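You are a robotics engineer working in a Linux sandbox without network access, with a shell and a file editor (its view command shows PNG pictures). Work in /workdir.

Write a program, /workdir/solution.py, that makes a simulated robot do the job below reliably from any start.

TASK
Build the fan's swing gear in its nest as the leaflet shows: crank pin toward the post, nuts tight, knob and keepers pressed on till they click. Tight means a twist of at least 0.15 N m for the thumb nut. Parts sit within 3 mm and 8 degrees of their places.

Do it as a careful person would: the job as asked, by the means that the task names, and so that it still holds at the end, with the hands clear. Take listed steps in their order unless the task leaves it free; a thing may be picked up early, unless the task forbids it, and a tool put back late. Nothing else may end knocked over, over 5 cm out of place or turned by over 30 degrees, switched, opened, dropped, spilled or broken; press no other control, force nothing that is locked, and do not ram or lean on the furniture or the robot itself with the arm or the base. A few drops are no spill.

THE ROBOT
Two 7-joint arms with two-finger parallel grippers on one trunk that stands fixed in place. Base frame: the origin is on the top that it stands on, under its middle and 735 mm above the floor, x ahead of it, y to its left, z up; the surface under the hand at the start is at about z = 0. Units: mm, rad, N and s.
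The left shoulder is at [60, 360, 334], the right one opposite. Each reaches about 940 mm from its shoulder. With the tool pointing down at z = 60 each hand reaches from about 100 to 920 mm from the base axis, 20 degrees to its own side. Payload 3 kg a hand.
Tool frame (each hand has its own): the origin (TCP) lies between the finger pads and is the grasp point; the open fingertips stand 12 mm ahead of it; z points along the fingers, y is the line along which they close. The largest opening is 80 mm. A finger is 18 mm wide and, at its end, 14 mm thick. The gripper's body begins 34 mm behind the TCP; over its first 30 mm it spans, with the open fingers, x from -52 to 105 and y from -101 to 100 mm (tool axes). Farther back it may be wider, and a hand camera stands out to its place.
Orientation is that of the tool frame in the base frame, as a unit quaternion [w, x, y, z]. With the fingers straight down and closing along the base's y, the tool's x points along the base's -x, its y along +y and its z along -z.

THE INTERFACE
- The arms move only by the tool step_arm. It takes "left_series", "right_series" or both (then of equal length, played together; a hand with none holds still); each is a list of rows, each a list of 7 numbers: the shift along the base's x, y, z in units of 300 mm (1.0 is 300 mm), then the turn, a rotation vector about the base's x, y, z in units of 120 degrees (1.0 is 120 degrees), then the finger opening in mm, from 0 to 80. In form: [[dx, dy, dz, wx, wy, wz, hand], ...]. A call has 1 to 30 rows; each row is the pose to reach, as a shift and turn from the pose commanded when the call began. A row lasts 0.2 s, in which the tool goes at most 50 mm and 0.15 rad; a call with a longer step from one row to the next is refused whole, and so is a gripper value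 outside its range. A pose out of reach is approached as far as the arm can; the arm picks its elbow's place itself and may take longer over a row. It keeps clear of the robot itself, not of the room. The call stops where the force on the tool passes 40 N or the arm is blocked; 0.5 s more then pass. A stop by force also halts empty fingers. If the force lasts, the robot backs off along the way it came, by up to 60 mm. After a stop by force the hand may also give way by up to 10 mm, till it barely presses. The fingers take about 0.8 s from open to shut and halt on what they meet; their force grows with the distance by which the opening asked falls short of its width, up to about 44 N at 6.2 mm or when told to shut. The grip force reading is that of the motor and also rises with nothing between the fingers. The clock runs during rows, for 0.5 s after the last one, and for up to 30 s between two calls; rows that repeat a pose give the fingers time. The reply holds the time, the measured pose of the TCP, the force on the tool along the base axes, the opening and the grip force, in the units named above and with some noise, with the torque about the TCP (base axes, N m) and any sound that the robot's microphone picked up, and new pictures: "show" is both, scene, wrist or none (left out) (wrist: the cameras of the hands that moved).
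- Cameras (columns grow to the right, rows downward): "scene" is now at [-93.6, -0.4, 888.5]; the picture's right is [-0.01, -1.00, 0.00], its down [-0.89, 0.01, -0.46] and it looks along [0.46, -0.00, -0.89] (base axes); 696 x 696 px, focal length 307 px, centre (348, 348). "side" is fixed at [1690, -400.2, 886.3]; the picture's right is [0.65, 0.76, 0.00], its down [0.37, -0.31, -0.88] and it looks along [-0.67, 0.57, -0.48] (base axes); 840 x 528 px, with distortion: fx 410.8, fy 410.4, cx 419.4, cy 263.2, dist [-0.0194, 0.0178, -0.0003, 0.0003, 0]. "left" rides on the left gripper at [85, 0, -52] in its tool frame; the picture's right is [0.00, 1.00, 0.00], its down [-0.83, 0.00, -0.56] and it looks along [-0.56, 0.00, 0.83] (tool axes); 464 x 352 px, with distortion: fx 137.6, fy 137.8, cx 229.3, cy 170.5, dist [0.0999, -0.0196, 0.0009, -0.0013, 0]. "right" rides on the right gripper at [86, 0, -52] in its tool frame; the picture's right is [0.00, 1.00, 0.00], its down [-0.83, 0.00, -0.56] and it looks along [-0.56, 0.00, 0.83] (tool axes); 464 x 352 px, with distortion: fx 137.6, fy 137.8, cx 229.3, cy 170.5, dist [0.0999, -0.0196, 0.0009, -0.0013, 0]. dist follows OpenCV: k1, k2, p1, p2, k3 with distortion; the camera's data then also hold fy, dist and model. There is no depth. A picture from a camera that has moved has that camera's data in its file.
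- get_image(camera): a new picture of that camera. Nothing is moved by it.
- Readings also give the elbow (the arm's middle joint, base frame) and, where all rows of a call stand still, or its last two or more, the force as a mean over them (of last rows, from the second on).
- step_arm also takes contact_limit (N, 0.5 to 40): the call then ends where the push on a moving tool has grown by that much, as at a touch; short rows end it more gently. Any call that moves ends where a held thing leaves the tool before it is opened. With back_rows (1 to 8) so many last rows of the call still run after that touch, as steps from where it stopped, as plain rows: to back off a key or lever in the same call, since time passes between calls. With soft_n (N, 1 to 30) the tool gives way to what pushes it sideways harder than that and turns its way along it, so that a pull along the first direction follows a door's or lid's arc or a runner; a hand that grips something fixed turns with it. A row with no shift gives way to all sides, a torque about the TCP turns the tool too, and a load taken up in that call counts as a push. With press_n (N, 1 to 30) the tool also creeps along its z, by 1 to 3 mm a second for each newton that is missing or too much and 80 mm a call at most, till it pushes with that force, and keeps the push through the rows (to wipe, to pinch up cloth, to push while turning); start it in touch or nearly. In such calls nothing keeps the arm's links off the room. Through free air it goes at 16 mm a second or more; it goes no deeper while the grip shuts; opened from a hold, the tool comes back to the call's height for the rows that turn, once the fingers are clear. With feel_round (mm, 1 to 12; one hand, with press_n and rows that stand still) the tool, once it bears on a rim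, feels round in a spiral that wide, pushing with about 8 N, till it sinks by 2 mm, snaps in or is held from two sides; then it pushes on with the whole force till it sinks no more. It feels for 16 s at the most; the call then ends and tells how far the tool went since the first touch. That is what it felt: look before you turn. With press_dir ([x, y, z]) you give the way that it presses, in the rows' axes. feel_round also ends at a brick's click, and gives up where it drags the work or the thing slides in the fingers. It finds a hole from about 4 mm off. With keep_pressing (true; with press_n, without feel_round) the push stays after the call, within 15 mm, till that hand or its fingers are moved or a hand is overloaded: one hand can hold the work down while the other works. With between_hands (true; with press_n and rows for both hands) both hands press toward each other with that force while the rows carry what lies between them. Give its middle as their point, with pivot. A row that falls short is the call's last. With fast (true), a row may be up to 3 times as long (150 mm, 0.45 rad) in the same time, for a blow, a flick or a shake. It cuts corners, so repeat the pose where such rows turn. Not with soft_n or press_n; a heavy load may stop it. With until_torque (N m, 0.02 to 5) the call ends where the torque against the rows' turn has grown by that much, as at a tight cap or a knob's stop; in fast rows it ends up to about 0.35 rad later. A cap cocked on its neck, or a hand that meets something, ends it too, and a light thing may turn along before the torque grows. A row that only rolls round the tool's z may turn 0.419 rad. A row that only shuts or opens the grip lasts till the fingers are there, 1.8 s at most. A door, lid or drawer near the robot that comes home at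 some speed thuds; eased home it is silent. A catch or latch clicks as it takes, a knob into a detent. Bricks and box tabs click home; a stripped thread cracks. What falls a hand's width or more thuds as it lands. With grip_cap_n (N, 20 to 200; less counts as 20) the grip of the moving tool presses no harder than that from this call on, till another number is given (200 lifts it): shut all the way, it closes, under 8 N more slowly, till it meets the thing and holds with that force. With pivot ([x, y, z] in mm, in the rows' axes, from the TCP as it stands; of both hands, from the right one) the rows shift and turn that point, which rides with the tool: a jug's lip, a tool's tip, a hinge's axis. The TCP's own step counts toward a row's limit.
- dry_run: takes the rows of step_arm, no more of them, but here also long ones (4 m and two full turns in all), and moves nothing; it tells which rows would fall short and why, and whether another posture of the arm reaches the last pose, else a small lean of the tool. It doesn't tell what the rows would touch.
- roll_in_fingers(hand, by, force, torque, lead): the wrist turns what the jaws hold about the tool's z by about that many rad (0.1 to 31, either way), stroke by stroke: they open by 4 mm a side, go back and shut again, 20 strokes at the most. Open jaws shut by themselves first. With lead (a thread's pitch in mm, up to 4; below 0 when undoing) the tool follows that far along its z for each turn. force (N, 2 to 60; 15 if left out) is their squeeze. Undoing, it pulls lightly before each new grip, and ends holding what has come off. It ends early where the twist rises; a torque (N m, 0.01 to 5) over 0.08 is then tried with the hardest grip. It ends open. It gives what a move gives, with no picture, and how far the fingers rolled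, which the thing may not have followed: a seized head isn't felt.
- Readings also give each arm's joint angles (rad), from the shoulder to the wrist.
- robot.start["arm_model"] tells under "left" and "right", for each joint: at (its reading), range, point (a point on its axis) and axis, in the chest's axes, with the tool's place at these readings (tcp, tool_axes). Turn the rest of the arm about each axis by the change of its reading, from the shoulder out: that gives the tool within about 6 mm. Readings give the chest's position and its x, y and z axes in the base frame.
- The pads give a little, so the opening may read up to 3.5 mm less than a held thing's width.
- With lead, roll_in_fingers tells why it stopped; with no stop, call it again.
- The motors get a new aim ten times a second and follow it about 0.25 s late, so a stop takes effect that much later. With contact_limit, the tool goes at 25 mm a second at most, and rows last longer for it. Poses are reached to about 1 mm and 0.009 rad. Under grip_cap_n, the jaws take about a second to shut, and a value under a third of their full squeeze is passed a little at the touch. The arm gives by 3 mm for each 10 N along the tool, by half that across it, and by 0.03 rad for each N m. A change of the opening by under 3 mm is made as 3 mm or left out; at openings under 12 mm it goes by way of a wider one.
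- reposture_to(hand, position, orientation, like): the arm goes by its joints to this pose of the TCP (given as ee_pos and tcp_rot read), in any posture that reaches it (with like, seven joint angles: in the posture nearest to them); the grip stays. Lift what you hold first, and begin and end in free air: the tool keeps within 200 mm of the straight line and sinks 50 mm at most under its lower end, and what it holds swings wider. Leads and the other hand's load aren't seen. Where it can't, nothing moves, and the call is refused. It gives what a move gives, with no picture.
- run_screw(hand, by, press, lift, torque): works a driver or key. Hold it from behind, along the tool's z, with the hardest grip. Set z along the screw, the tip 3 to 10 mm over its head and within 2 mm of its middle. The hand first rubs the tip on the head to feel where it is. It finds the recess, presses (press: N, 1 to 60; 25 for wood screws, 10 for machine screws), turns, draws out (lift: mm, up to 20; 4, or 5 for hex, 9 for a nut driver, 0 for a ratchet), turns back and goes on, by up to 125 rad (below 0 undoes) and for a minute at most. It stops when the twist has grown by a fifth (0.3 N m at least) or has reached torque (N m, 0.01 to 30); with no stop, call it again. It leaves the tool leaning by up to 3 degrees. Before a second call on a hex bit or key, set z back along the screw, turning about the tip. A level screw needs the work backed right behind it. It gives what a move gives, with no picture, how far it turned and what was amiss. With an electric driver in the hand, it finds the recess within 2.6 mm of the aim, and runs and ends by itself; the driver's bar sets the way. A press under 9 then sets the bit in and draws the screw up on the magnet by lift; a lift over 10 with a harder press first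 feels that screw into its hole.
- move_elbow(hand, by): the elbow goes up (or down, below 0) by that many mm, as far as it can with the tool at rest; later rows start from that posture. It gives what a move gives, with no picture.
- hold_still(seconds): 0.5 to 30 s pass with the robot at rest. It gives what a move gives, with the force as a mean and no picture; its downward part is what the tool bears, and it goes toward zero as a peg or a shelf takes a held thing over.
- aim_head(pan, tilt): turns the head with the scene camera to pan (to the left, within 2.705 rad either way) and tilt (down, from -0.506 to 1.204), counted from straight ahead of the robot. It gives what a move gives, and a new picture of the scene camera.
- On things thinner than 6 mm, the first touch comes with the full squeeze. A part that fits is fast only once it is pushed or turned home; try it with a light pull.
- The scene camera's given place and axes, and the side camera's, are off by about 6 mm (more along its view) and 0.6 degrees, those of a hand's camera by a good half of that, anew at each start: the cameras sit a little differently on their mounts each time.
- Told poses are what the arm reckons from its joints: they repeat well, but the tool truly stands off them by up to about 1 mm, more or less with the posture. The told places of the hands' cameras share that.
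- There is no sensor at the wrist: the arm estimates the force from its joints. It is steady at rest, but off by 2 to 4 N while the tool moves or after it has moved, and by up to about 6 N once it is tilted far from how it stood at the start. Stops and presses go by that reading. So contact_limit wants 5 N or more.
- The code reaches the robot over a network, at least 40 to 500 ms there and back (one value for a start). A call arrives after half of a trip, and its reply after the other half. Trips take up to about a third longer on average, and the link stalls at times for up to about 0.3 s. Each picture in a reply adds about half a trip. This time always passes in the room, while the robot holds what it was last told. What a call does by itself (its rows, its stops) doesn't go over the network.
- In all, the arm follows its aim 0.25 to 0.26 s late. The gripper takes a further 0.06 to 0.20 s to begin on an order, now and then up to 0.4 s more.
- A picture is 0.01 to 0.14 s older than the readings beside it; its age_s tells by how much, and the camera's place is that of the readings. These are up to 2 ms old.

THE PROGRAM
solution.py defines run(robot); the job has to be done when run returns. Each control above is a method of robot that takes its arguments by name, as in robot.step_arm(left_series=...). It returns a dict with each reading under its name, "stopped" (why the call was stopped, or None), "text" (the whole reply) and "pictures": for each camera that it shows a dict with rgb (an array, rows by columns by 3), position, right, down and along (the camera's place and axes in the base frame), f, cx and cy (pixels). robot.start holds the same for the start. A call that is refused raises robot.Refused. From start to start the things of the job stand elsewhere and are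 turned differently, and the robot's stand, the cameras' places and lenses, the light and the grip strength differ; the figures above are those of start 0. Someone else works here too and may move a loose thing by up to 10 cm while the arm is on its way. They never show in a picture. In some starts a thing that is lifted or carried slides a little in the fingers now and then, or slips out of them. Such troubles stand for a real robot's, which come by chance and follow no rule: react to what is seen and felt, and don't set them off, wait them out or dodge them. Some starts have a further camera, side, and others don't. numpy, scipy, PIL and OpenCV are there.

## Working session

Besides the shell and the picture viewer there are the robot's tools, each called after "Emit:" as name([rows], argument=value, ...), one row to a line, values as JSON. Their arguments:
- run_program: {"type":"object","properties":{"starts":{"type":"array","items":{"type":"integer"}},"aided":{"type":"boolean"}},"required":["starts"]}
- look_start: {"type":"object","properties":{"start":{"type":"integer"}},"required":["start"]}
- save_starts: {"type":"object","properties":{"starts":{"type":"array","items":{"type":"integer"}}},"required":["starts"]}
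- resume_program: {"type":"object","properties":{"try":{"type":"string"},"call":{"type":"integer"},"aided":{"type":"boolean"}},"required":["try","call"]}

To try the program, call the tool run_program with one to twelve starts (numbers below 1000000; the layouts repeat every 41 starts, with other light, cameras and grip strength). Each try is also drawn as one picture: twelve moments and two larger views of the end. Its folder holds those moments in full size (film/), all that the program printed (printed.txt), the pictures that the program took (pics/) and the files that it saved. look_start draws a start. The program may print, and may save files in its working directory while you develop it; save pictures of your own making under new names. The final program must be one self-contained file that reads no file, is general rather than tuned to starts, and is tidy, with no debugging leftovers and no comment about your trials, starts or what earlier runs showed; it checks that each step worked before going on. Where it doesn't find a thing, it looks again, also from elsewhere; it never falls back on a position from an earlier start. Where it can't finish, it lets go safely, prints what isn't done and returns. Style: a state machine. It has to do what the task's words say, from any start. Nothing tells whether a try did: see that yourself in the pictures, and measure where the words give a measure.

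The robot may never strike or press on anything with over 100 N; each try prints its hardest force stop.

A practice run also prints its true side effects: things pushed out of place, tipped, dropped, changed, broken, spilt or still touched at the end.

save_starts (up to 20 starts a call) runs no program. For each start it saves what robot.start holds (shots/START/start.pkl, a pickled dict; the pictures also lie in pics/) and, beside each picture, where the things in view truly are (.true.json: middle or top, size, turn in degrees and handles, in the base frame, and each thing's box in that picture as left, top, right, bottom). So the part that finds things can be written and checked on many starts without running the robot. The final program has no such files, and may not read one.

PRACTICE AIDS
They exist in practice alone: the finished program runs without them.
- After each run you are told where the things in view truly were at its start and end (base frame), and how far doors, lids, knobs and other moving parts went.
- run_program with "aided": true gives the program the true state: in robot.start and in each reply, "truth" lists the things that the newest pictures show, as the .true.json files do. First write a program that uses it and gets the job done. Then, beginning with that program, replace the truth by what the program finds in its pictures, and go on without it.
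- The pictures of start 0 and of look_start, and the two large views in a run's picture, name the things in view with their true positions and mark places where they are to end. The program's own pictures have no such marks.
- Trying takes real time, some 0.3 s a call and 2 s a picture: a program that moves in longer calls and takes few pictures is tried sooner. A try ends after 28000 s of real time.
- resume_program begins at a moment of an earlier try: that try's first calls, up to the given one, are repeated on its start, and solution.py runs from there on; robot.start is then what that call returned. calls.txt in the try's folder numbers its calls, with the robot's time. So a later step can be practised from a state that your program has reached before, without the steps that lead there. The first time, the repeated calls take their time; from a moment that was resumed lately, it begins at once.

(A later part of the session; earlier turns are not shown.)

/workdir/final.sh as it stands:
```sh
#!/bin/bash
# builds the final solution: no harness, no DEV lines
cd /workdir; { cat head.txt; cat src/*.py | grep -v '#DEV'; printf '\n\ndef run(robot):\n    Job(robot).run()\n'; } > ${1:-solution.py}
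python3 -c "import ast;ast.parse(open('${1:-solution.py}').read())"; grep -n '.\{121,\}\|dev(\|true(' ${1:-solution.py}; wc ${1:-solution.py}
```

```bash
cd /workdir; ./final.sh; sed -n 1,620p solution.py
```

```text
  2379  13554 113824 solution.py
"""Builds the fan's swing gear in its nest, in the order of the leaflet.

The hand cameras are calibrated on the gear case, and the loose parts are mapped by fitting their models
to pictures. Each step then runs through the states of Job:

    choose -> approach -> grip -> carry -> align -> insert -> (screw, tighten | press) -> release -> verify

A part that cannot go straight to its seat is first put down for a new grip, drawn into the open, or freed
of a neighbour. A step that fails leads to recover, which clears the hand and looks for the part again.
Lengths are in mm and angles in rad.
"""
from collections import Counter, defaultdict, namedtuple
from contextlib import suppress
from functools import cached_property, lru_cache, partial
from itertools import islice, product

import cv2
import numpy as np
from scipy import ndimage
from scipy.spatial import ConvexHull
from scipy.spatial.transform import Rotation

HANDS = ('left', 'right')
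OTHER = {'left': 'right', 'right': 'left'}
UP = np.array([0.0, 0.0, 1.0])
DOWN = np.diag([-1.0, 1.0, -1.0])


class Trouble(Exception):
    """A step did not work; the state machine decides what to do about it."""


class NoView(Trouble):
    """No camera can be brought to see a place."""


# ---------------------------------------------------------------- geometry

def vec(*values):
    return np.array(values, float)


def unit(v):
    return v / np.maximum(np.linalg.norm(v, axis=-1, keepdims=True), 1e-9)


def rad(degrees):
    return np.radians(degrees)


def wrap(angle):
    return (angle + np.pi) % (2 * np.pi) - np.pi


def turn_about(angle, i, j):
    matrix = np.zeros(np.shape(angle) + (3, 3)) + np.eye(3)
    matrix[..., i, i] = matrix[..., j, j] = np.cos(angle)
    matrix[..., j, i] = np.sin(angle)
    matrix[..., i, j] = -np.sin(angle)
    return matrix


def rot_y(angle):
    return turn_about(angle, 2, 0)


def rot_z(angle):
    return turn_about(angle, 0, 1)


def rot_vec(v):
    return Rotation.from_rotvec(v).as_matrix()


def rot_log(matrix):
    return Rotation.from_matrix(matrix).as_rotvec()


class Pose:
    """A rigid placement: pose @ pose composes, pose(points) maps points."""

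    def __init__(self, p=(0, 0, 0), R=np.eye(3)):
        self.p, self.R = np.array(p, float), np.array(R, float)

    def __matmul__(self, other):
        return Pose(self(other.p), self.R @ other.R)

    def __call__(self, points):
        return np.asarray(points, float) @ self.R.T + self.p

    def inv(self):
        return Pose(-self.p @ self.R, self.R.T)

    def shifted(self, by):
        return Pose(self.p + by, self.R)

    def raised(self, by):
        return self.shifted(UP * by)

    def turned(self, R, about):
        return Pose(about + R @ (self.p - about), R @ self.R)

    @property
    def axis(self):
        return self.R[:, 2]

    @property
    def yaw(self):
        return float(np.arctan2(self.R[1, 0], self.R[0, 0]))


def tool_pose(p, yaw, lean=0.0):
    """Fingers down at p. At yaw 0 the camera looks ahead; a positive lean lifts the camera."""
    return Pose(p, rot_z(yaw) @ rot_y(lean) @ DOWN)


def tool_yaw(tool):
    return float(np.arctan2(-tool.R[0, 1], tool.R[1, 1]))


def angle_between(a, b):
    return float(np.arccos(np.clip(a @ b, -1, 1)))


def best_of(results):
    """The cheapest of some (cost, result) pairs, of which any may be None."""
    return min(filter(None, results), key=lambda pair: pair[0], default=None)


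def cheapest(options, extra_cost, slack=0.3, patience=120):
    """Branch and bound over (cost, option) pairs. extra_cost(option) gives (more cost, result) or None."""
    best_cost, best, left = np.inf, None, np.inf
    for cost, option in sorted(options, key=lambda pair: pair[0]):
        left -= 1
        if cost + slack >= best_cost or left < 0:
            break
        found = extra_cost(option)
        if found is not None and cost + found[0] < best_cost:
            best_cost, best, left = cost + found[0], found[1], patience
    return None if best is None else (best_cost, best)


# ---------------------------------------------------------------- the arms' kinematics
# Joint angles are those of the readings. The left arm is the right one's mirror image.

MIRROR = {'right': vec(1, 1, 1), 'left': vec(1, -1, 1)}
SHOULDER = vec(60, -360, 334)
JOINT_LOW = vec(-2.862, -1.728, -2.862, 0.105, -2.862, -0.576, -3.648)
JOINT_HIGH = vec(2.862, 1.728, 2.862, 3.037, 2.862, 3.124, 2.077)
UPPER_ARM, FOREARM, ELBOW_OFFSET, WRIST_OFFSET, HAND_LENGTH = 316.0, 384.0, 82.5, 88.0, 207.0

# Capsules round the links: frame, one end, other end, radius, number of spheres that stand for it.
TRUNK_LINKS = [('base', (0, 0, -334), (0, 0, -50), 60, 7), ('shoulder', (0, -62, 0), (0, 62, 0), 58, 4),
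               ('upper', (0, 0, 96), (0, 0, 246), 60, 4)]
ELBOW_LINKS = [('elbow', (0, -58, 0), (0, 58, 0), 55, 3), ('forearm', (0, 0, -310), (0, 0, -210), 57, 3)]
WRIST_LINKS = [('forearm', (0, 80, -200), (0, 80, -20), 32, 6), ('forearm', (0, -10, 0), (0, 70, 0), 48, 3),
               ('tool', (0, 0, -252), (0, 0, -140), 44, 4)]
HAND_LINKS = [('tool', (0, -73, -62), (0, 73, -62), 36, 6), ('tool', (78, 0, -69), (78, 0, -69), 33, 1),
              ('tool', (-12, 0, -85), (-12, 0, -59), 46, 2), ('tool', (0, -28, 8), (0, 28, 8), 12, 4)]
LINKS = TRUNK_LINKS + ELBOW_LINKS + WRIST_LINKS + HAND_LINKS
RADII = np.concatenate([[link[3]] * link[4] for link in LINKS]).astype(float)
HAND_SPHERES = np.vstack([np.linspace(a, b, n) for _, a, b, _, n in HAND_LINKS])
ELBOW_FROM, WRIST_FROM, HAND_FROM = np.cumsum(
    [sum(link[4] for link in group) for group in (TRUNK_LINKS, ELBOW_LINKS, WRIST_LINKS)])


def link_frames(q):
    """Origin and axes of each link of the right arm, for one or many postures."""
    q = np.asarray(q, float)
    shoulder = rot_z(q[..., 0]) @ rot_y(q[..., 1])
    upper = shoulder @ rot_z(q[..., 2])
    elbow = upper @ rot_y(q[..., 3])
    forearm = elbow @ rot_z(q[..., 4])
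    wrist = forearm @ rot_y(q[..., 5])
    at_elbow = SHOULDER + upper @ vec(ELBOW_OFFSET, 0, UPPER_ARM)
    at_wrist = at_elbow + elbow @ vec(-ELBOW_OFFSET, 0, FOREARM)
    at_shoulder = SHOULDER + 0 * at_elbow
    return {'base': (at_shoulder, np.eye(3) + 0 * upper), 'shoulder': (at_shoulder, shoulder),
            'upper': (at_shoulder, upper), 'elbow': (at_elbow, elbow), 'forearm': (at_wrist, forearm),
            'tool': (at_wrist + wrist @ vec(-WRIST_OFFSET, 0, HAND_LENGTH), wrist @ rot_z(q[..., 6]))}


def forward(hand, q):
    """Position and axes of the tool."""
    p, R = link_frames(q)['tool']
    return p * MIRROR[hand], R * np.outer(MIRROR[hand], MIRROR[hand])


def arm_spheres(hand, q):
    frames = link_frames(q)
    centres = [frames[frame][0][..., None, :] + np.linspace(a, b, n) @ np.swapaxes(frames[frame][1], -1, -2)
               for frame, a, b, _, n in LINKS]
    return np.concatenate(centres, -2) * MIRROR[hand]


def postures(hand, tool, step=0.04):
    """All postures that reach a tool pose, in closed form, sampled along the last joint."""
    p, R = tool.p * MIRROR[hand], tool.R * np.outer(MIRROR[hand], MIRROR[hand])
    q7 = np.arange(JOINT_LOW[6], JOINT_HIGH[6], step)
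    wrist = R @ rot_z(-q7)
    line = p - HAND_LENGTH * R[:, 2] + WRIST_OFFSET * wrist[:, :, 0] - SHOULDER
    span, line = np.linalg.norm(line, axis=1), unit(line)
    upper, fore = np.hypot(ELBOW_OFFSET, UPPER_ARM), np.hypot(ELBOW_OFFSET, FOREARM)
    upper_bend, fore_bend = np.arctan2(ELBOW_OFFSET, UPPER_ARM), np.arctan2(ELBOW_OFFSET, FOREARM)
    across, along = (line * wrist[:, :, 0]).sum(1), line @ R[:, 2]
    found = []
    with np.errstate(invalid='ignore'):
        q4 = np.pi + upper_bend + fore_bend - np.arccos((upper ** 2 + fore ** 2 - span ** 2) / (2 * upper * fore))
        off_line = np.arccos((fore ** 2 + span ** 2 - upper ** 2) / (2 * fore * span)) + fore_bend
        for wrist_side in (1, -1):
            q6 = -np.arctan2(across, along) - wrist_side * np.arccos(np.cos(off_line) / np.hypot(across, along))
            forearm = wrist @ rot_y(-q6)
            z = forearm[:, :, 2]
            x = -unit(line - z * (line * z).sum(1)[:, None])
            y = np.cross(z, x)
            q5 = np.arctan2((forearm[:, :, 0] * y).sum(1), (forearm[:, :, 0] * x).sum(1))
            arm = np.stack([x, y, z], -1) @ rot_y(-q4)
            for side in (1, -1):
                q1 = np.arctan2(side * arm[:, 1, 2], side * arm[:, 0, 2])
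                q3 = np.arctan2(side * arm[:, 2, 1], -side * arm[:, 2, 0])
                found.append(np.stack([q1, side * np.arccos(arm[:, 2, 2]), q3, q4, q5, wrap(q6), q7], 1))
        found = np.vstack(found)
        return found[((found > JOINT_LOW) & (found < JOINT_HIGH)).all(1)]


def jacobian(hand, q):
    """Tool twist per joint, with 300 mm counted as one radian."""
    p, R = forward(hand, q + np.vstack([np.zeros(7), 1e-4 * np.eye(7)]))
    return np.hstack([(p[1:] - p[0]) / 300, rot_log(R[1:] @ R[0].T)]).T / 1e-4


def follow(hand, q, goal):
    """The postures along a straight tool move made with the least joint motion, or None."""
    path = [np.array(q, float)]
    for _ in range(80):
        p, R = forward(hand, path[-1])
        twist = np.r_[(goal.p - p) / 300, rot_log(goal.R @ R.T)]
        size = np.linalg.norm(twist)
        if size < 2e-3:
        J = jacobian(hand, path[-1])
        step = J.T @ np.linalg.solve(J @ J.T + 1e-5 * np.eye(6), twist * min(1, 0.08 / size))
        if np.abs(step).max() > 0.6:
            break
        path.append(path[-1] + step)
    return None


def joint_margin(q):
    return np.minimum(q - JOINT_LOW, JOINT_HIGH - q).min(-1)


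def sphere_gap(a, radii_a, b, radii_b):
    distance = np.linalg.norm(a[..., :, None, :] - b[..., None, :, :], axis=-1)
    return (distance - radii_a[:, None] - radii_b).min((-1, -2))


# ---------------------------------------------------------------- shapes

class Cylinder:
    """An upright cylinder with an optional bore."""

    def __init__(self, radius, z0, z1, at=(0, 0), bore=0.0):
        self.radius, self.z0, self.z1, self.at, self.bore = radius, z0, z1, vec(*at), bore
        self.holes = [(*at, bore)] if bore else []

    def distance(self, points):
        r = np.hypot(points[..., 0] - self.at[0], points[..., 1] - self.at[1])
        out = np.maximum(r - self.radius, self.bore - r) if self.bore else r - self.radius
        along = np.maximum(self.z0 - points[..., 2], points[..., 2] - self.z1)
        return np.hypot(np.maximum(out, 0), np.maximum(along, 0)) + np.minimum(np.maximum(out, along), 0)

    def creases(self):
        return [circle(r, (*self.at, z)) for r in (self.radius, self.bore) if r for z in (self.z0, self.z1)]

    @cached_property
    def hull(self):
        return np.vstack([circle(self.radius, (*self.at, z))[0][::2] for z in (self.z0, self.z1)])

    def outline(self, eye):
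        x, y = eye[:2] - self.at
        sides = np.arctan2(y, x) + vec(1, -1) * np.arccos(self.radius / max(self.radius, np.hypot(x, y)))
        feet = self.at + self.radius * np.stack([np.cos(sides), np.sin(sides)], 1)
        return [segment((*foot, self.z0), (*foot, self.z1)) for foot in feet]


class Box:
    """A box along the axes, with optional upright holes given as (x, y, radius)."""

    def __init__(self, x, y, z, holes=()):
        self.low, self.high = np.sort(np.array([x, y, z], float)).T
        self.z0, self.z1, self.holes = self.low[2], self.high[2], holes

    def distance(self, points):
        out = np.maximum(self.low - points, points - self.high)
        distance = np.linalg.norm(np.maximum(out, 0), axis=-1) + np.minimum(out.max(-1), 0)
        for x, y, radius in self.holes:
            distance = np.maximum(distance, radius - np.hypot(points[..., 0] - x, points[..., 1] - y))
        return distance

    def creases(self):
        corners = [np.where(pick, self.high, self.low) for pick in np.ndindex(2, 2, 2)]
        sides = [segment(corners[i], corners[i + bit]) for bit in (1, 2, 4) for i in range(8) if not i & bit]
        return sides + [circle(radius, (x, y, self.high[2])) for x, y, radius in self.holes]

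    @cached_property
    def hull(self):
        return self.grid(40)

    def outline(self, eye):
        return []

    def grid(self, spacing):
        """Points on its faces."""
        axes = [np.linspace(a, b, int((b - a) / spacing) + 2) for a, b in zip(self.low, self.high)]
        points = np.stack(np.meshgrid(*axes), -1).reshape(-1, 3)
        return points[self.distance(points) > -0.01]


def circle(radius, centre):
    a = np.linspace(0, 2 * np.pi, int(np.clip(6 * radius, 16, 64)), endpoint=False)
    return (centre + radius * np.stack([np.cos(a), np.sin(a), 0 * a], 1),
            np.stack([-np.sin(a), np.cos(a), 0 * a], 1))


def segment(a, b):
    a, b = vec(*a), vec(*b)
    count = int(min(np.linalg.norm(b - a) / 1.5, 32))
    along = (np.arange(count)[:, None] + 0.5) / max(count, 1)
    return a + along * (b - a), 0 * along + unit(b - a)


def peepholes(solid, eye):
    """For each hole through a solid, the points round what an eye sees through it."""
    for x, y, radius in solid.holes:
        ends = np.array([circle(radius, (x, y, z))[0] for z in (solid.z0, solid.z1)])
        crossing = ends + (eye - ends) * (ends[::-1] - ends)[..., 2:] / ((eye - ends)[..., 2:] + 1e-6)
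        through = np.linalg.norm(crossing[..., :2] - (x, y), axis=-1) < radius
        if through.sum() > 2:
            yield ends[through]


def joined(curves):
    return np.vstack([p for p, _ in curves]), np.vstack([t for _, t in curves])


class Shape:
    """A union of solids, with the edges that a camera can see of it."""

    def __init__(self, *solids):
        self.solids = solids

    def distance(self, points):
        return np.min([solid.distance(points) for solid in self.solids], 0)

    def all_creases(self):
        return joined([curve for solid in self.solids for curve in solid.creases()])

    def is_crease(self, points, tangents):
        """False where the solids join flush, or the point lies inside."""
        u = unit(np.cross(tangents, (0.3, 0.5, 0.8)))
        a = np.linspace(0, 2 * np.pi, 16, endpoint=False)[:, None, None]
        share = (self.distance(points + 0.3 * (np.cos(a) * u + np.sin(a) * np.cross(tangents, u))) < 0).mean(0)
        return (np.abs(share - 0.5) > 0.15) & (share < 0.9) & (share > 0.1)

    @cached_property
    def creases(self):
        points, tangents = self.all_creases()
        keep = self.is_crease(points, tangents)
        return points[keep], tangents[keep]

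    @cached_property
    def centre(self):
        return (self.creases[0].min(0) + self.creases[0].max(0)) / 2

    @cached_property
    def radius(self):
        return np.linalg.norm(self.creases[0] - self.centre, axis=1).max()

    @cached_property
    def undersides(self):
        """The directions that point down when it lies on a flat top."""
        return ConvexHull(np.vstack([solid.hull for solid in self.solids] + [self.creases[0]])).equations[:, :3]

    def edges(self, eye):
        return joined([self.creases] + [curve for solid in self.solids for curve in solid.outline(eye)])


class Body:
    """A shape at a pose."""

    def __init__(self, shape, pose, colour='grey'):
        self.shape, self.pose, self.colour = shape, pose, colour

    @property
    def centre(self):
        return self.pose(self.shape.centre)

    @property
    def points(self):
        return self.pose(self.shape.creases[0])

    def distance(self, points):
        return self.shape.distance(self.pose.inv()(points))

    def laid_down(self):
        """The nearest pose in which it would lie on a flat top."""
        normals = self.shape.undersides @ self.pose.R.T
        down = normals[normals[:, 2].argmin()]
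        return self.pose.turned(rot_vec(unit(np.cross(UP, down)) * angle_between(down, -UP)), self.centre)

    def gap(self, points, limit):
        """The least distance to some points, up to a limit."""
        for axis, middle in enumerate(self.centre):
            points = points[np.abs(points[:, axis] - middle) < self.shape.radius + limit]
        return self.distance(points).min(initial=limit) if len(points) else limit

    def hides(self, points, eye):
        """Which points lie behind this body as seen from eye."""
        points, eye = self.pose.inv()(points), self.pose.inv()(eye)
        toward, length = unit(eye - points), np.linalg.norm(eye - points, axis=1)
        travelled, hidden = np.full(len(points), 1.2), np.zeros(len(points), bool)
        live = np.flatnonzero(np.linalg.norm(np.cross(self.shape.centre - points, toward), axis=1) < self.shape.radius)
        while len(live):
            gap = self.shape.distance(points[live] + travelled[live, None] * toward[live])
            hidden[live] = gap < -0.15
            travelled[live] += np.maximum(gap, 1.5)
            live = live[~hidden[live] & (travelled[live] < length[live] - 25)]
        return hidden


FINGERTIP = 12.0


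def hand_solids(opening):
    """The gripper in its tool frame: body, camera, the lump opposite it, and the fingers."""
    solids = [Box((-30, 30), (-101, 101), (-100, -34)), Box((70, 98), (-20, 20), (-75, -51)),
              Box((-52, -30), (-20, 20), (-90, -44))]
    for side in (1, -1):
        for x, y, z in ((9, (0, 14), (-6, FINGERTIP)), (10, (3, 22), (-20, -6)), (11, (6, 27), (-34, -20))):
            solids.append(Box((-x, x), side * (opening / 2 + vec(*y)), z))
    return solids


def fingertips(opening):
    return list(product((-9, 9), (-opening / 2 - 14, opening / 2 + 14), [FINGERTIP]))


@lru_cache
def hand_corners(opening):
    return np.vstack([box.grid(1000) for box in hand_solids(opening)])


@lru_cache
def hand_points(opening):
    """Points on the gripper's surface, in its tool frame."""
    solids = hand_solids(opening)
    return np.vstack([box.grid(6) for box in solids[:3]] + [box.grid(4) for box in solids[3:]])


# ---------------------------------------------------------------- the parts
# The board's frame has its origin in the middle of the board's top; the case's frame is the same while
# the case sits in its nest. The post is toward -y. Each round part has its axis along its own z.

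BOARD_TOP, WALL_Y = 12.0, -660.0
SPINDLE_Y, AXLE_Y, CRANK_Y, POST_Y, SLOT_Y, STUD_X, CRANK_THROW = 32.0, 6.0, -24.0, -88.0, 51.4, 41.0, 7.0
SIDES = (1, -1)

CASE = Shape(
    Box((-29, 29), (-53, 63), (0, 12), holes=[(0, y, 2.7) for y in (SPINDLE_Y, AXLE_Y, CRANK_Y)]),
    Box((-29, 29), (-53, -50), (12, 26)), Box((-29, 29), (60, 63), (12, 26)), Box((-11, 11), (-99, -53), (0, 8)),
    Cylinder(6, 8, 52, (0, POST_Y)), Cylinder(2.9, 52, 66, (0, POST_Y)),
    *[Box((26 * s, 29 * s), y, (12, top)) for s in SIDES
      for y, top in (((-53, 46.9), 26), ((46.9, 55.9), 17.2), ((55.9, 63), 26))],
    *[Cylinder(r, z0, z1, (STUD_X * s, 0)) for s in SIDES for r, z0, z1 in ((8, 0, 45), (2.7, 45, 61))])
FIXTURES = [
    Shape(Box((-20, 20), (63.5, 77), (0, 10)), Box((-15, 15), (-113, -99.5), (0, 10)),
          *[Box((29.5 * s, 43 * s), y, (0, 10)) for s in SIDES for y in ((-50, -18), (8, 40))]),
    Shape(*[Box((x - 1.5, x + 1.5), (158, 182), (0, 15)) for x in (-88, -31)]),
    *[Shape(Box((x - 13, x + 13), (y - 13, y + 13), (0, 9))) for x, y in ((-90, 250), (-90, 320), (30, 240))],
    Shape(*[Box((-32, -18), (y - 4, y + 4), (0, 8)) for y in (-178.5, -221.5)]),
    Shape(Cylinder(3.7, 0, 3.5, (-100, -170)))]
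BOARD = Shape(Box((-160, 160), (-420, 420), (-BOARD_TOP, 0)))
BOARD_SIDES = Shape(Box((-160, 160), (-420, 420), (-30, -7)))
LABEL = Shape(Box((-159, -137), (-57, 57), (-1, 0)))
TABLE = Box((-410, 300), (WALL_Y + 8, 515), (-100, 200))
LEAFLET, LEAFLET_PLACE = Shape(Box((0, 200), (-228, 228), (0, 305))), Pose((171, 0, -BOARD_TOP), rot_y(rad(29)))


class Kind:
    """A kind of part.

    grip, width: the point that goes between the pads, and what they close on.
    spare: the height and width of other places by which it can be taken.
    entry: how far above its seat it first meets anything.
    proud: how far above its seat it rests till it is screwed or pressed on.
    sides: the headings from which it can be gripped (None: any).
    fits: the turns about its z that leave it looking the same (None: any).
    tilt: how its z leans when it rests on the bare board.
    home: the pose that its holder on the board gives it.
    """

    def __init__(self, name, colour, solids, grip, width, entry, proud=0, sides=None, fits=None, two_ended=False,
                 tilt=0, home=None, spare=()):
        self.name, self.colour, self.shape = name, colour, Shape(*solids)
        self.grip, self.width, self.entry, self.proud = vec(*grip), width, entry, proud
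        self.sides, self.fits, self.two_ended, self.tilt, self.home = sides, fits, two_ended, rad(tilt), home
        self.spare, self.flip = spare, Pose().turned(rot_y(np.pi), self.shape.centre)
        self.height = np.ptp(self.shape.creases[0][:, 2])
        self.girth = np.sort(np.ptp(self.shape.creases[0], axis=0))[1]


ALONG_X, ALONG_Y = rot_y(np.pi / 2), rot_z(-np.pi / 2)
SHAFT = Kind('worm shaft', 'grey', [Cylinder(6.8, -47, -31.5), Cylinder(3.8, -31.5, 36), Cylinder(5.5, -24, 24)],
             (0, 0, -41), 14, 11, tilt=90, home=Pose((-60, 170, 14), ALONG_X), spare=[(0, 11)])
AXLE = Kind('idler axle', 'brass', [Cylinder(2.7, 0, 38.6)],
            (0, 0, 30), 5.5, 9, two_ended=True, tilt=90, home=Pose((-90, 320, 0)), spare=[(19, 5.5), (39, 5.5)])
SPINDLE = Kind('clutch spindle', 'grey',
               [Cylinder(2.7, 0, 9), Cylinder(7.7, 9, 15), Cylinder(3.9, 15, 54.5), Cylinder(2.7, 54.5, 63)],
               (0, 0, 42), 8, 9, tilt=90, home=Pose((-90, 250, 0)), spare=[(12, 15.4), (29, 8), (52, 8)])
IDLER = Kind('idler gear', 'red', [Cylinder(18, 0, 6.2, bore=2.9), Cylinder(8.1, 6.2, 22.3, bore=2.9)],
             (0, 0, 18), 16, 30, spare=[(3, 35.5)])
CRANK = Kind('crank gear', 'grey',
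             [Cylinder(2.7, 0, 16), Cylinder(22.2, 16, 22), Cylinder(5.8, 22, 39.5), Cylinder(10.9, 39.5, 49.5),
              Cylinder(2.7, 49.5, 63.3, (CRANK_THROW, 0))],
             (0, 0, 43.5), 22, 15, fits=[0], tilt=39, spare=[(19, 44)])
WORM_GEAR = Kind('worm gear', 'green', [Cylinder(14.1, 0, 6.1, bore=3.9), Cylinder(7.6, 6.1, 15.6, bore=3.9)],
                 (0, 0, 14), 15, 48, spare=[(3, 28)])
SPRING = Kind('clutch spring', 'grey', [Cylinder(6.1, 0, 9.7, bore=4.7)], (0, 0, 8), 12.5, 32, two_ended=True)
LID = Kind('lid', 'grey',
           [Box((-63, 53), (-29, 29), (19, 22), holes=[(-SPINDLE_Y, 0, 4.6), (-CRANK_Y, 0, 11.7)]),
            Box((-63, -60), (-29, 29), (0, 19)), Box((50, 53), (-29, 29), (0, 19)),
            *[Box((-63, 53), (26 * s, 29 * s), (0, 19)) for s in SIDES],
            *[Box((-7, 7), (29 * s, 36 * s), (19, 22)) for s in SIDES],
            *[Cylinder(9, 19, 22, (0, STUD_X * s), bore=4.1) for s in SIDES]],
           (-23, 0, 13), 58, 21, sides=[0, 180], fits=[0])
NUT = Kind('thumb nut', 'brass', [Cylinder(6, 0, 4, bore=3.4), Cylinder(12.6, 4, 13, bore=3.4)],
           (0, 0, 9), 24.5, 13, proud=6.5)
LINK = Kind('link', 'grey',
            [Box((-23.5, 23.5), (-6, 6), (0, 5)), *[Cylinder(7.5, 0, 5, (28.5 * s, 0), bore=3.8) for s in SIDES]],
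            (0, 0, 4.5), 12, 14, sides=[0, 180], fits=[0, 180], two_ended=True, home=Pose((-25, -200, 8), ALONG_Y))
KNOB = Kind('pull knob', 'grey', [Cylinder(10, 0, 6, bore=3), Cylinder(10, 6, 17.6)], (0, 0, 13), 20, 9, proud=2.5)
KEEPER = Kind('keeper', 'blue', [Cylinder(6.5, 0, 6, bore=3), Cylinder(6.5, 6, 11.6)], (0, 0, 8), 13, 9, proud=2)
CAPS = (KNOB, KEEPER)

# The leaflet's steps: each part and its seat in the case's frame.
STEPS = [(SHAFT, Pose((0, SLOT_Y, 21), ALONG_X)),
         (AXLE, Pose((0, AXLE_Y, 3))), (SPINDLE, Pose((0, SPINDLE_Y, 3))),
         (IDLER, Pose((0, AXLE_Y, 12))),
         (CRANK, Pose((0, CRANK_Y, 3), ALONG_Y)), (WORM_GEAR, Pose((0, SPINDLE_Y, 18))),
         (SPRING, Pose((0, SPINDLE_Y, 34))),
         (LID, Pose((0, 0, 26), ALONG_Y)),
         (NUT, Pose((STUD_X, 0, 48))), (NUT, Pose((-STUD_X, 0, 48))),
         (LINK, Pose((0, (CRANK_Y - CRANK_THROW + POST_Y) / 2, 52.3), ALONG_Y)),
         (KNOB, Pose((0, SPINDLE_Y, 57.5))),
         (KEEPER, Pose((0, CRANK_Y - CRANK_THROW, 57.3))), (KEEPER, Pose((0, POST_Y, 57.3)))]


class Part(Body):
    def __init__(self, kind, pose):
        super().__init__(kind.shape, pose, kind.colour)
        self.kind = kind

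    def lies_at(self, pose):
        shift = np.linalg.norm(self.centre - pose(self.shape.centre))
        return shift < 3 and angle_between(self.pose.axis, pose.axis) < rad(8)


# ---------------------------------------------------------------- moving the arms

REST = vec(0.1, -0.35, 0, 2.05, 0, 1.45, 0)
WITHDRAWN = vec(0.3, -0.55, 0, 1.4, 0, 1.9, 0)
# The robot keeps its arms out of these spheres round its mast and the backs of its two feet.
KEEP_OUT = np.vstack([np.linspace((0, 0, 0), (-110, 0, 900), 19), (10, 0, 40), (0, 360, 73), (0, -360, 73)])
KEEP_OUT_RADII = np.r_[np.full(19, 44.0), 70.0, 103.0, 103.0]
FOOT_RADIUS, FOOT_HEIGHT = 104.0, 165.0
OWN_GAP, OTHER_GAP, LEAST_ROOM = 30.0, 51.0, -6.0
ROOM_GAPS = np.where(np.arange(len(RADII)) < HAND_FROM, 24.0, 12.0)
SAFE_HEIGHT, LOW_HEIGHT = 100.0, 30.0


def foot_gap(spheres, radii):
    outside = np.hypot(spheres[..., 0] - SHOULDER[0], np.abs(spheres[..., 1]) + SHOULDER[1]) - FOOT_RADIUS
    return (np.hypot(np.maximum(outside, 0), np.maximum(spheres[..., 2] - FOOT_HEIGHT, 0)) - radii).min(-1)


class Arm:
    """One arm: straight moves, changes of posture, and what room it has for them."""

    def __init__(self, cell, hand):
        self.cell, self.robot, self.hand = cell, cell.robot, hand
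        self.aim = self.tool
        self.opening = 80.0
        self.load = np.zeros((0, 3))

    def reading(self, name):
        return self.cell.reply[f'{self.hand}_{name}']

    @property
    def tool(self):
        w, x, y, z = self.reading('tcp_rot')
        return Pose(self.reading('ee_pos'), Rotation.from_quat([x, y, z, w]).as_matrix())

    @property
    def q(self):
        return vec(*self.reading('joint angles'))

    @property
    def width(self):
        return self.reading('grip_width')

    @property
    def twist(self):
        return self.reading('moment')[2]

    @property
    def other(self):
        return self.cell.arms[OTHER[self.hand]]

    # -- room
```

```bash
cd /workdir; sed -n 620,1130p solution.py
```

```text
    # -- room

    def room(self, q, other_q=None):
        """What is left, in mm, beyond the gaps to be kept from the robot, the wall and the leaflet."""
        q = np.atleast_2d(q)
        spheres = arm_spheres(self.hand, q)
        far, far_radii = spheres[:, WRIST_FROM:], RADII[WRIST_FROM:]
        moving, radii = spheres[:, ELBOW_FROM - 8:], RADII[ELBOW_FROM - 8:]
        other = arm_spheres(OTHER[self.hand], self.other.q if other_q is None else other_q)
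        gaps = [sphere_gap(spheres[:, :ELBOW_FROM], RADII[:ELBOW_FROM], far, far_radii) - OWN_GAP,
                sphere_gap(moving, radii, other, RADII) - OTHER_GAP,
                sphere_gap(moving, radii, KEEP_OUT, KEEP_OUT_RADII), foot_gap(far, far_radii),
                (self.cell.surroundings(moving) - radii - ROOM_GAPS[ELBOW_FROM - 8:]).min(1),
                (spheres[:, ELBOW_FROM:HAND_FROM, 2] - RADII[ELBOW_FROM:HAND_FROM]).min(1) - 60]
        return np.min(gaps, 0)

    def room_alone(self, q):
        return self.room(q, WITHDRAWN)

    def awkwardness(self, q, room):
        """Low for postures with the elbow up, far from joint ends, obstacles and a stretched arm."""
        q = np.atleast_2d(q)
        margins = np.minimum(q - JOINT_LOW, JOINT_HIGH - q)
        sideways = np.abs(link_frames(q)['upper'][1][:, 2, 1])
        upper_roll, fore_roll, hand_roll = np.abs(q[:, 2::2] + (0, 0, 0.8)).T
        twisted = 0.25 * (upper_roll + fore_roll) + 1.5 * (fore_roll > 1.5) + 0.05 * hand_roll
        cramped = 3 * np.maximum(1 - margins / 0.25, 0).sum(1) + 2 * np.maximum(1 - room / 25, 0)
        return 3 * sideways + twisted + cramped + 3 * np.maximum(1.1 - q[:, 3], 0)

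    def outward(self, tool):
        return unit((tool.p - SHOULDER * MIRROR[self.hand]) * (1, 1, 0))

    def way_up(self, q, tool, rise):
        """The tool poses that lead up from a posture, and the posture at their end; None if there is no way.

        Close to its own foot the arm has to swerve outward, or set the hand upright, once it is above the low parts.
        """
        swerves = [[tool.raised(LOW_HEIGHT), Pose(tool.p + UP * rise + self.outward(tool) * by, R)]
                   for R, by in product((tool.R, tool_pose(tool.p, tool_yaw(tool)).R), (35, 70))]
        least_room = min(self.room_alone(q)[0] - 2, -4)
        for way in [[tool.raised(rise)]] + (swerves if rise > LOW_HEIGHT else []):
            path = [q]
            for pose in way:
                path = None if path is None else follow(self.hand, path[-1], pose)
                if path is not None and (joint_margin(path).min() < 0.015 or self.room_alone(path).min() < least_room):
                    path = None
            if path is not None:
                return way, path[-1]
        return None

    def posture_for(self, tool, rise=0.0):
        """The handiest way to come down to a pose from `rise` above it: (cost, posture up there), or None."""
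        q = postures(self.hand, tool, 0.08)
        q = q[(joint_margin(q) > 0.04) & (q[:, 3] > 0.65) & (np.abs(q[:, 2]) < 1.7)]
        if not len(q):
            return None
        room = self.room_alone(q)
        cost = self.awkwardness(q, room) + 0.12 * np.linalg.norm(q - self.q, axis=1)
        cost += np.select([room > 0, room > LEAST_ROOM], [0, 9 - room], np.inf)
        found = self.way_up(q[cost.argmin()], tool, rise) if np.isfinite(cost.min()) else None
        return found and (max(cost.min() - 0.6, 0) + 0.5 * (len(found[0]) - 1), found[1])

    # -- straight moves

    def rows(self, goal, step, hold, opening):
        shift, turn = goal.p - self.aim.p, rot_log(goal.R @ self.aim.R.T)
        count = int(np.clip(np.ceil(max(np.linalg.norm(shift) / step, np.linalg.norm(turn) / 0.12)), 1, 30 - hold))
        parts = np.minimum(np.arange(1, count + hold + 1) / count, 1)
        return [[*(shift * s / 300).tolist(), *(turn * s / np.radians(120)).tolist(), float(opening)] for s in parts]

    def play(self, rows, goal, **options):
        reply = self.cell.note(self.robot.step_arm(**{f'{self.hand}_series': rows}, **options))
        arrived = not reply['stopped'] and 'out of reach' not in reply['text']
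        self.aim = goal if arrived and 'press_n' not in options else self.tool
        return arrived

    def move(self, goal, step=25.0, hold=0, opening=None, **options):
        """Moves straight to a pose. Returns whether the arm got there without a stop."""
        if opening is not None:
            self.opening = float(np.clip(opening, 0, 80))
        return self.play(self.rows(goal, step, hold, self.opening), goal, **options)

    def go(self, goal, step=25.0, slack=8.0, **options):
        """A straight move through free air."""
        self.move(goal, step, **options)
        if self.cell.reply['stopped'] or np.linalg.norm(self.aim.p - goal.p) > slack:
            raise Trouble(f'the {self.hand} arm did not get through: {self.cell.reply["stopped"] or "out of reach"}')

    def set_opening(self, opening):
        self.move(self.aim, opening=opening)

    def turn(self, angle, about, **options):
        """Turns the tool round an upright line, anticlockwise from above."""
        pieces = int(abs(angle) / 1.5) + 1
        for _ in range(pieces):
            if not self.move(self.aim.turned(rot_z(angle / pieces), about), hold=2, **options):
                break

    def wind_back(self, stroke, about):
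        """Turns the wrist back far enough for a clockwise stroke."""
        middle = (JOINT_LOW[6] + JOINT_HIGH[6]) / 2
        self.turn(max(stroke / 2 - (middle - self.q[6]) * MIRROR[self.hand][1], 0), about)

    def press(self, force, rows, **options):
        self.move(self.aim, hold=rows, press_n=force, press_dir=[0, 0, -1], **options)

    def roll(self, angle, torque, lead):
        """Turns what the fingers hold along a thread. Returns the angle, and whether the twist rose to the torque."""
        reply = self.cell.note(self.robot.roll_in_fingers(hand=self.hand, by=angle, force=20, torque=torque, lead=lead))
        self.aim, self.opening = self.tool, self.width
        return reply.get('fingers rolled', 0), 'twist' in (reply['stopped'] or '')

    # -- changes of posture

    def outline(self, q):
        """Points round the hand and what it holds, for one or many postures."""
        p, R = forward(self.hand, q)
        points = np.vstack([self.load, hand_corners(self.opening)])
        return p[..., None, :] + points @ np.swapaxes(R, -1, -2)

    def lowest(self, q):
        return self.outline(q)[..., 2].min(-1)

    def is_free(self, q):
        return q[3] > 0.7 and joint_margin(q) > 0.05 and self.lowest(q) >= SAFE_HEIGHT and self.room(q)[0] >= 0

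    def swing_is_free(self, a, b):
        """Whether the joints can run evenly from a to b with the hand and its load above the parts."""
        path = np.linspace(a, b, int(np.abs(b - a).max() / 0.06) + 3)
        p = forward(self.hand, path)[0]
        if np.linalg.norm(np.cross(p - p[0], unit(p[-1] - p[0])), axis=1).max() > 180:
            return False
        low = self.lowest(path)
        if p[:, 2].min() < p[[0, -1], 2].min() - 35 or low.min() < min(SAFE_HEIGHT, low[0], low[-1]) - 6:
            return False
        room = self.room(path)
        return room.min() >= min(0, room[0], room[-1]) - 3

    def route(self, goal):
        """A chain of free swings to a posture, with as small a detour as can be found."""
        if self.swing_is_free(self.q, goal):
            return [goal]
        random = np.random.default_rng(0)
        for size in np.linspace(0.1, 0.8, 150):
            q = self.q + (goal - self.q) * random.uniform(0.25, 0.75)
            q = q + size * ((REST - q) * random.random(7) + random.normal(0, 0.15, 7))
            if self.is_free(q) and self.swing_is_free(self.q, q) and self.swing_is_free(q, goal):
                return [q, goal]
        return self.long_route(goal, random)

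    def long_route(self, goal, random):
        """A chain of free swings, found by growing a random tree from each end."""
        trees = [[[self.q]], [[goal]]]
        for attempt in range(3000):
            own, other = trees[attempt % 2], trees[1 - attempt % 2]
            chain = own[random.integers(len(own))]
            toward = REST if random.random() < 0.6 else other[random.integers(len(other))][-1]
            q = chain[-1] + (toward - chain[-1]) * random.random() * (random.random(7) < 0.7)
            q = np.clip(q + random.normal(0, random.choice([0.05, 0.2, 0.5]), 7), JOINT_LOW + 0.1, JOINT_HIGH - 0.1)
            if self.is_free(q) and self.swing_is_free(chain[-1], q):
                own.append(chain + [q])
                match = min(other, key=lambda branch: np.linalg.norm(branch[-1] - q))
                if self.swing_is_free(q, match[-1]):
                    whole = own[-1] + match[::-1]
                    return self.shortened(whole[::-1] if attempt % 2 else whole)
        raise Trouble(f'no way for the {self.hand} arm')

    def shortened(self, chain):
        stops, at = [], 0
        while at < len(chain) - 1:
            at = next((i for i in range(len(chain) - 1, at + 1, -1) if self.swing_is_free(chain[at], chain[i])), at + 1)
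            stops.append(chain[at])
        return stops

    def swing_straight(self, q):
        """One even run of the joints. Where room is scarce the robot takes it only in pieces or as a straight move."""
        p, R = forward(self.hand, q)
        x, y, z, w = Rotation.from_matrix(R).as_quat().tolist()
        try:
            reply = self.cell.note(self.robot.reposture_to(
                hand=self.hand, position=p.tolist(), orientation=[w, x, y, z], like=q.tolist()))
        except self.robot.Refused:
            if np.abs(q - self.q).max() < 0.4 and np.linalg.norm(p - self.tool.p) < 130:
                return self.go(Pose(p, R))
            self.swing_straight((self.q + q) / 2)
            return self.swing_straight(q)
        self.aim = self.tool if reply['stopped'] else Pose(p, R)
        if reply['stopped']:
            raise Trouble(f'the {self.hand} arm was stopped: {reply["stopped"]}')

    def swing(self, goal, slack=0.03):
        """Goes by the joints to a posture."""
        if np.abs(goal - self.q).max() > slack:
            for q in self.route(goal):
                self.swing_straight(q)

    def rise(self):
        """Lifts the hand and what it holds above everything on the table."""
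        missing = SAFE_HEIGHT - self.lowest(self.q)
        if missing > 3:
            top, found = self.aim.raised(missing), self.way_up(self.q, self.aim, missing)
            for pose in found[0] if found else [top]:
                self.go(pose, slack=np.inf)
            if top.p[2] - self.aim.p[2] > 8:
                self.go(top.shifted(70 * self.outward(top)), slack=20)

    def come_down(self, tool, above, **options):
        """Goes from the safe height to some way above a pose."""
        if np.linalg.norm((tool.p - self.aim.p)[:2]) > 15 and above < LOW_HEIGHT:
            self.go(tool.raised(LOW_HEIGHT), **options)
        self.go(tool.raised(above), 15, hold=1, **options)

    def withdraw(self):
        self.rise()
        self.swing(WITHDRAWN, 0.15)

    def travel(self, goal):
        """Goes to a posture over the table, after the other arm has made way."""
        self.other.withdraw()
        self.rise()
        self.swing(goal)


# ---------------------------------------------------------------- pictures

def nudge(x):
    """A small change of pose from a shift in mm and a turn in rad."""
    return Pose(x[:3], rot_vec(x[3:6]))


def camera_pose(data):
    axes = np.stack([data['right'], data['down'], data['along']], 1)
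    return Pose(data['position'], Rotation.from_matrix(axes).as_matrix())


def ramp(x, low, high):
    return np.clip((x - low) / (high - low), 0, 1)


# How much a pixel has of a colour, from its log(red / green) and log(blue / green) less those of the board.
TINTS = {'grey': lambda r, b: ramp(0.35 * b - r, 0, 0.2) * ramp(0.35 * b - r, 0.5, 0.36),
         'red': lambda r, b: ramp(r + 0.25 * b, 0.25, 0.55),
         'green': lambda r, b: ramp(-r, 0.2, 0.5) * ramp(b, 0.35, 0.15),
         'blue': lambda r, b: ramp(b, 0.35, 0.6),
         'brass': lambda r, b: ramp(-b, 0.15, 0.55) * ramp(r, -0.25, -0.05)}


class Lens:
    """A hand camera: where it is told to sit on the tool, and the correction found for that."""

    def __init__(self, data, tool):
        self.on_tool = tool.inv() @ camera_pose(data)
        self.correction = Pose()
        self.board_chroma = np.zeros(2)


class Picture:
    """A hand camera's picture, with the tool pose and the opening at which it was taken."""

    def __init__(self, data, lens, opening):
        self.data, self.lens, self.opening = data, lens, opening
        self.rgb = np.asarray(data['rgb'], np.float32)
        self.told = camera_pose(data)
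        self.tool = self.told @ lens.on_tool.inv()

    @property
    def camera(self):
        return self.told @ self.lens.correction

    def pixels(self, seen):
        """Pixels of points in the camera's frame."""
        data = self.data
        depth = np.maximum(seen[..., 2], 1e-3)
        x, y = np.clip(seen[..., 0] / depth, -2, 2), np.clip(seen[..., 1] / depth, -2, 2)
        k1, k2, p1, p2, k3 = data.get('dist', np.zeros(5))
        r2 = np.minimum(x * x + y * y, 4.5)
        radial = 1 + r2 * (k1 + r2 * (k2 + r2 * k3))
        u = x * radial + 2 * p1 * x * y + p2 * (r2 + 2 * x * x)
        v = y * radial + p1 * (r2 + 2 * y * y) + 2 * p2 * x * y
        return np.stack([data['cx'] + data['f'] * u, data['cy'] + data.get('fy', data['f']) * v], -1)

    def project(self, points):
        return self.pixels(self.camera.inv()(points))

    def cast(self, pixels, height):
        """The points at a height that the pixels look at."""
        data, camera = self.data, self.camera
        matrix = np.array([[data['f'], 0, data['cx']], [0, data.get('fy', data['f']), data['cy']], [0, 0, 1]])
        flat = cv2.undistortPoints(np.reshape(pixels, (-1, 1, 2)).astype(float), matrix, vec(*data['dist']))[:, 0]
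        rays = np.c_[flat, np.ones(len(flat))] @ camera.R.T
        return camera.p + rays * (height - camera.p[2]) / np.minimum(rays[:, 2:], -0.02)

    def sample(self, pixels, image=None):
        image = self.rgb if image is None else image
        flat = pixels.reshape(-1, pixels.shape[-2], 2).astype(np.float32)
        values = cv2.remap(image, flat, None, cv2.INTER_CUBIC, borderMode=cv2.BORDER_REPLICATE)
        return values.reshape(pixels.shape[:-1] + image.shape[2:])

    def brightness(self, points):
        return np.median(self.sample(self.project(points)))

    @cached_property
    def usable(self):
        """The pixels that show neither the gripper nor the picture's rim."""
        mask = np.zeros(self.rgb.shape[:2], np.uint8)
        for box in hand_solids(self.opening)[3:]:
            hull = cv2.convexHull(self.project(self.tool(box.grid(8))).round().astype(np.int32))
            cv2.fillConvexPoly(mask, hull, 1)
        mask[int(self.project(self.tool((20, 0, -34)))[1]) - 4:] = 1
        mask[[0, -1]] = mask[:, [0, -1]] = 1
        return cv2.dilate(mask, np.ones((5, 5), np.uint8)) == 0

    def indices(self, pixels):
        rows, columns = self.rgb.shape[:2]
        whole = np.clip(pixels, 0, (columns - 1, rows - 1)).round().astype(int)
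        return whole[..., 1], whole[..., 0]

    def shows(self, pixels):
        return self.usable[self.indices(pixels)]

    @cached_property
    def chroma(self):
        logs = np.log(cv2.GaussianBlur(self.rgb, (0, 0), 0.6) + 4)
        return logs[..., ::2] - logs[..., 1:2]

    def tint(self, colour):
        return TINTS[colour](*np.moveaxis(self.chroma - self.lens.board_chroma, -1, 0)).astype(np.float32)

    def silhouette(self, *bodies, holes=True):
        """The pixels that some bodies cover."""
        mask = np.zeros(self.rgb.shape[:2], np.uint8)
        for body in bodies:
            to_camera = self.camera.inv() @ body.pose
            for solid in body.shape.solids:
                openings = peepholes(solid, to_camera.inv().p) if holes else ()
                loops = [to_camera(loop) for loop in (solid.hull, *openings)]
                loops = [self.pixels(loop[loop[:, 2] > 2]) for loop in loops]
                cv2.fillPoly(mask, [cv2.convexHull(np.int32(8 * loop)) for loop in loops if len(loop)], 1, shift=3)
        return mask

    def shadow_of(self, bodies):
        """The pixels in which large bodies hide the table."""
        rows, columns = self.rgb.shape[:2]
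        ground = self.cast(np.mgrid[2:rows:4, 2:columns:4][::-1].transpose(1, 2, 0), 0.0)
        hidden = np.any([body.hides(ground, self.camera.p) for body in bodies], 0)
        coarse = np.uint8(hidden).reshape(-1, (columns + 1) // 4)
        return cv2.resize(coarse, (columns, rows), interpolation=cv2.INTER_NEAREST)

    def visible_edges(self, body, others=()):
        """Points and tangents, in the body's frame, of the edges that this picture shows of it."""
        eye = self.camera.p
        points, tangents = body.shape.edges(body.pose.inv()(eye))
        world = body.pose(points)
        keep = self.shows(self.project(world))
        for blocker in (body, *others):
            keep[keep] = ~blocker.hides(world[keep], eye)
        return points[keep], tangents[keep]

    @cached_property
    def edge_maps(self):
        """For eight directions, how clearly an edge runs that way at or next to each pixel."""
        smooth = cv2.GaussianBlur(self.rgb, (0, 0), 0.6)
        du, dv = (cv2.Sobel(smooth, cv2.CV_32F, *order, ksize=1) for order in ((1, 0), (0, 1)))
        across = [contrast(dv * np.cos(a) - du * np.sin(a)) for a in np.arange(8) * np.pi / 8]
        maps = [np.clip((across[i] - across[(i + 4) % 8] - 3) / 12, 0, 1).astype(np.float32) for i in range(8)]
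        return np.array([(cv2.GaussianBlur(m, (0, 0), 0.8) - 0.3) * self.usable for m in maps])

    def edge_scores(self, points, tangents, shifts):
        """How well model edges, given in the base frame, meet the picture's edges for each shift."""
        scores = []
        for some in np.array_split(shifts, len(shifts) * len(points) // 300000 + 1):
            pixels = self.project(points + some[:, None])
            along = self.project(points + 0.5 * tangents + some[:, None]) - pixels
            direction = np.round(np.arctan2(along[..., 1], along[..., 0]) * 8 / np.pi).astype(int) % 8
            scores.append(self.edge_maps[(direction, *self.indices(pixels))].sum(1))
        return np.concatenate(scores)

    def edge_match(self, body, shifts, others=(), every=1):
        points, tangents = self.visible_edges(body, others)
        return self.edge_scores(body.pose(points[::every]), tangents[::every] @ body.pose.R.T, shifts)

    def find_edges(self, pixels, normals, reach):
        """How far along its normal each pixel is from an edge, and how distinct that edge is."""
        steps = np.arange(-reach - 1.5, reach + 1.6, 0.5)
        line = pixels[:, None] + steps[:, None] * normals[:, None]
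        sideways = normals[:, None, ::-1] * (1, -1)
        profile = np.mean([self.sample(line + s * sideways) for s in (-1, 0, 1)], 0)
        strength = contrast(profile[:, 2:] - profile[:, :-2])
        left, middle, right = strength[:, :-2], strength[:, 1:-1], strength[:, 2:]
        steps = steps[2:-2]
        score = np.where((middle >= left) & (middle > right), middle, 0) * np.exp(-0.7 * (steps / reach) ** 2)
        rows, best = np.arange(len(pixels)), score.argmax(1)
        left, middle, right = left[rows, best], middle[rows, best], right[rows, best]
        offset = steps[best] + 0.25 * np.clip((left - right) / np.minimum(left + right - 2 * middle, -1e-6), -1, 1)
        return offset, np.where(score[rows, best] > 0, np.clip((middle - 4) / 10, 0, 1), 0)


def contrast(slope):
    """The size of a colour difference, with changes of hue counted more than those of brightness."""
    hue = slope - slope.mean(-1, keepdims=True)
    return np.sqrt((slope ** 2).mean(-1) + 3 * (hue ** 2).mean(-1))


def lattice(x, y, z, step):
    """Shifts up to x, y and z either way."""
    axes = [np.arange(-(size // step), size // step + 1) * step for size in (x, y, z)]
    return np.stack(np.meshgrid(*axes), -1).reshape(-1, 3).astype(float)


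def normals_of(pixels_of, points, tangents):
    along = unit(pixels_of(points + 0.2 * tangents) - pixels_of(points - 0.2 * tangents))
    return along[:, ::-1] * (1, -1)


def fit_edges(views, spread, reaches=(5, 3.5, 2.5, 1.5, 1.5)):
    """Fits parameters, starting from zero, so that model edges lie on the pictures' edges.

    A view is (picture, points, tangents, place): place(x) is the model's pose in the camera's frame.
    spread is how far each parameter is expected to be off. Returns the parameters and the share of the
    model's edges that was found in the pictures.
    """
    spread = np.asarray(spread, float)
    free = np.flatnonzero(spread > 0)
    x, support = np.zeros(len(spread)), 0.0
    views = [view for view in views if len(view[1])]
    for reach in reaches if views else ():
        slopes, offsets, weights = [], [], []
        for picture, points, tangents, place in views:
            pose = place(x)
            pixels = picture.pixels(pose(points))
            normals = normals_of(lambda p: picture.pixels(pose(p)), points, tangents)
            offset, weight = picture.find_edges(pixels, normals, reach)
            moved = [picture.pixels(place(x + 1e-3 * spread * (np.arange(len(x)) == i))(points)) for i in free]
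            slopes.append((((np.array(moved) - pixels) * normals).sum(-1) / 1e-3).T)
            offsets.append(offset)
            weights.append(weight)
        slopes, offsets, weights = np.vstack(slopes), np.concatenate(offsets), np.concatenate(weights)
        step = np.zeros(len(free))
        for scale in (1.0, 0.6, 0.35, 0.35):
            trust = weights / (1 + ((offsets - slopes @ step) / (scale * reach)) ** 2) ** 2
            step = np.linalg.solve(slopes.T @ (trust[:, None] * slopes) + np.eye(len(free)),
                                   slopes.T @ (trust * offsets) - x[free] / spread[free])
        x[free] += step * spread[free]
        support = float(np.mean(weights * (np.abs(offsets - slopes @ step) < 0.9)))
    return x, support


def fit_body(body, pictures, spread, others=(), axes=np.eye(3), reaches=(4, 3, 2, 1.5, 1.5)):
    """The pose at which a body best meets the pictures' edges, and the share of its edges found there.

    spread gives how far it may be shifted along, and turned about, the given axes.
    """
    def moved(x):
        return body.pose.turned(rot_vec(axes @ x[3:]), body.centre).shifted(axes @ x[:3])

    views = [(picture, *picture.visible_edges(body, others), lambda x, to=picture.camera.inv(): to @ moved(x))
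             for picture in pictures]
    x, support = fit_edges(views, spread, reaches)
    return moved(x), support


# ---------------------------------------------------------------- what is where

SIGHT, CLOSE_SIGHT = rad(28), rad(10)
VIEW_HEADINGS, VIEW_LEANS = rad(np.arange(-180, 180, 15)), rad(np.arange(-35, 36, 7))
LOOK_HEIGHT, LEAST_GAP = 50.0, 1.2
HANDY_YAW = {'left': rad(-40), 'right': rad(40)}
FOOT = Shape(Cylinder(74, 0, 400), Box((-150, 30), (-103, 103), (0, 18)), Box((-130, 0), (-85, 85), (0, 100)))
TRUNK = [Body(FOOT, Pose(SHOULDER * (1, side, 0))) for side in SIDES]
TRUNK.append(Body(Shape(Cylinder(53, 0, 70), Box((-150, 70), (-32, 32), (70, 500))), Pose()))


def unhandiness(hand, yaw):
    return 0.15 * abs(wrap(yaw - HANDY_YAW[hand]))


class Cell:
    """The robot and everything known about the table."""

    def __init__(self, robot):
        self.robot, self.reply = robot, robot.start
        self.arms = {hand: Arm(self, hand) for hand in HANDS}
        self.lenses = {hand: Lens(robot.start['pictures'][hand], self.arms[hand].tool) for hand in HANDS}
        self.board = Pose((330, 0, BOARD_TOP))
        self.case = Body(CASE, self.board)
        self.loose, self.fitted = [], []
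        self.active = 'left'
        self.clicked = 0

    def note(self, reply):
        """Keeps a move's readings, and counts the parts that were heard to click on and not to pop off again."""
        self.reply = reply
        heard = str(reply.get('heard'))
        self.clicked += heard.count('snap') + heard.count('click') - heard.count('pop')
        return reply

    def surroundings(self, points):
        """The distance to the leaflet and to the wall beside the table."""
        return np.minimum(self.leaflet().distance(points), points[..., 1] - self.board.p[1] - WALL_Y)

    def leaflet(self):
        return Body(LEAFLET, self.board @ LEAFLET_PLACE, 'any')

    def fixtures(self):
        return [Body(shape, self.board, 'wood') for shape in FIXTURES] + [Body(LABEL, self.board)]

    def scenery(self):
        return TRUNK + [self.leaflet()]

    def things(self, *but):
        return [body for body in (self.case, *self.fixtures(), *self.loose, *self.fitted) if body not in but]
```

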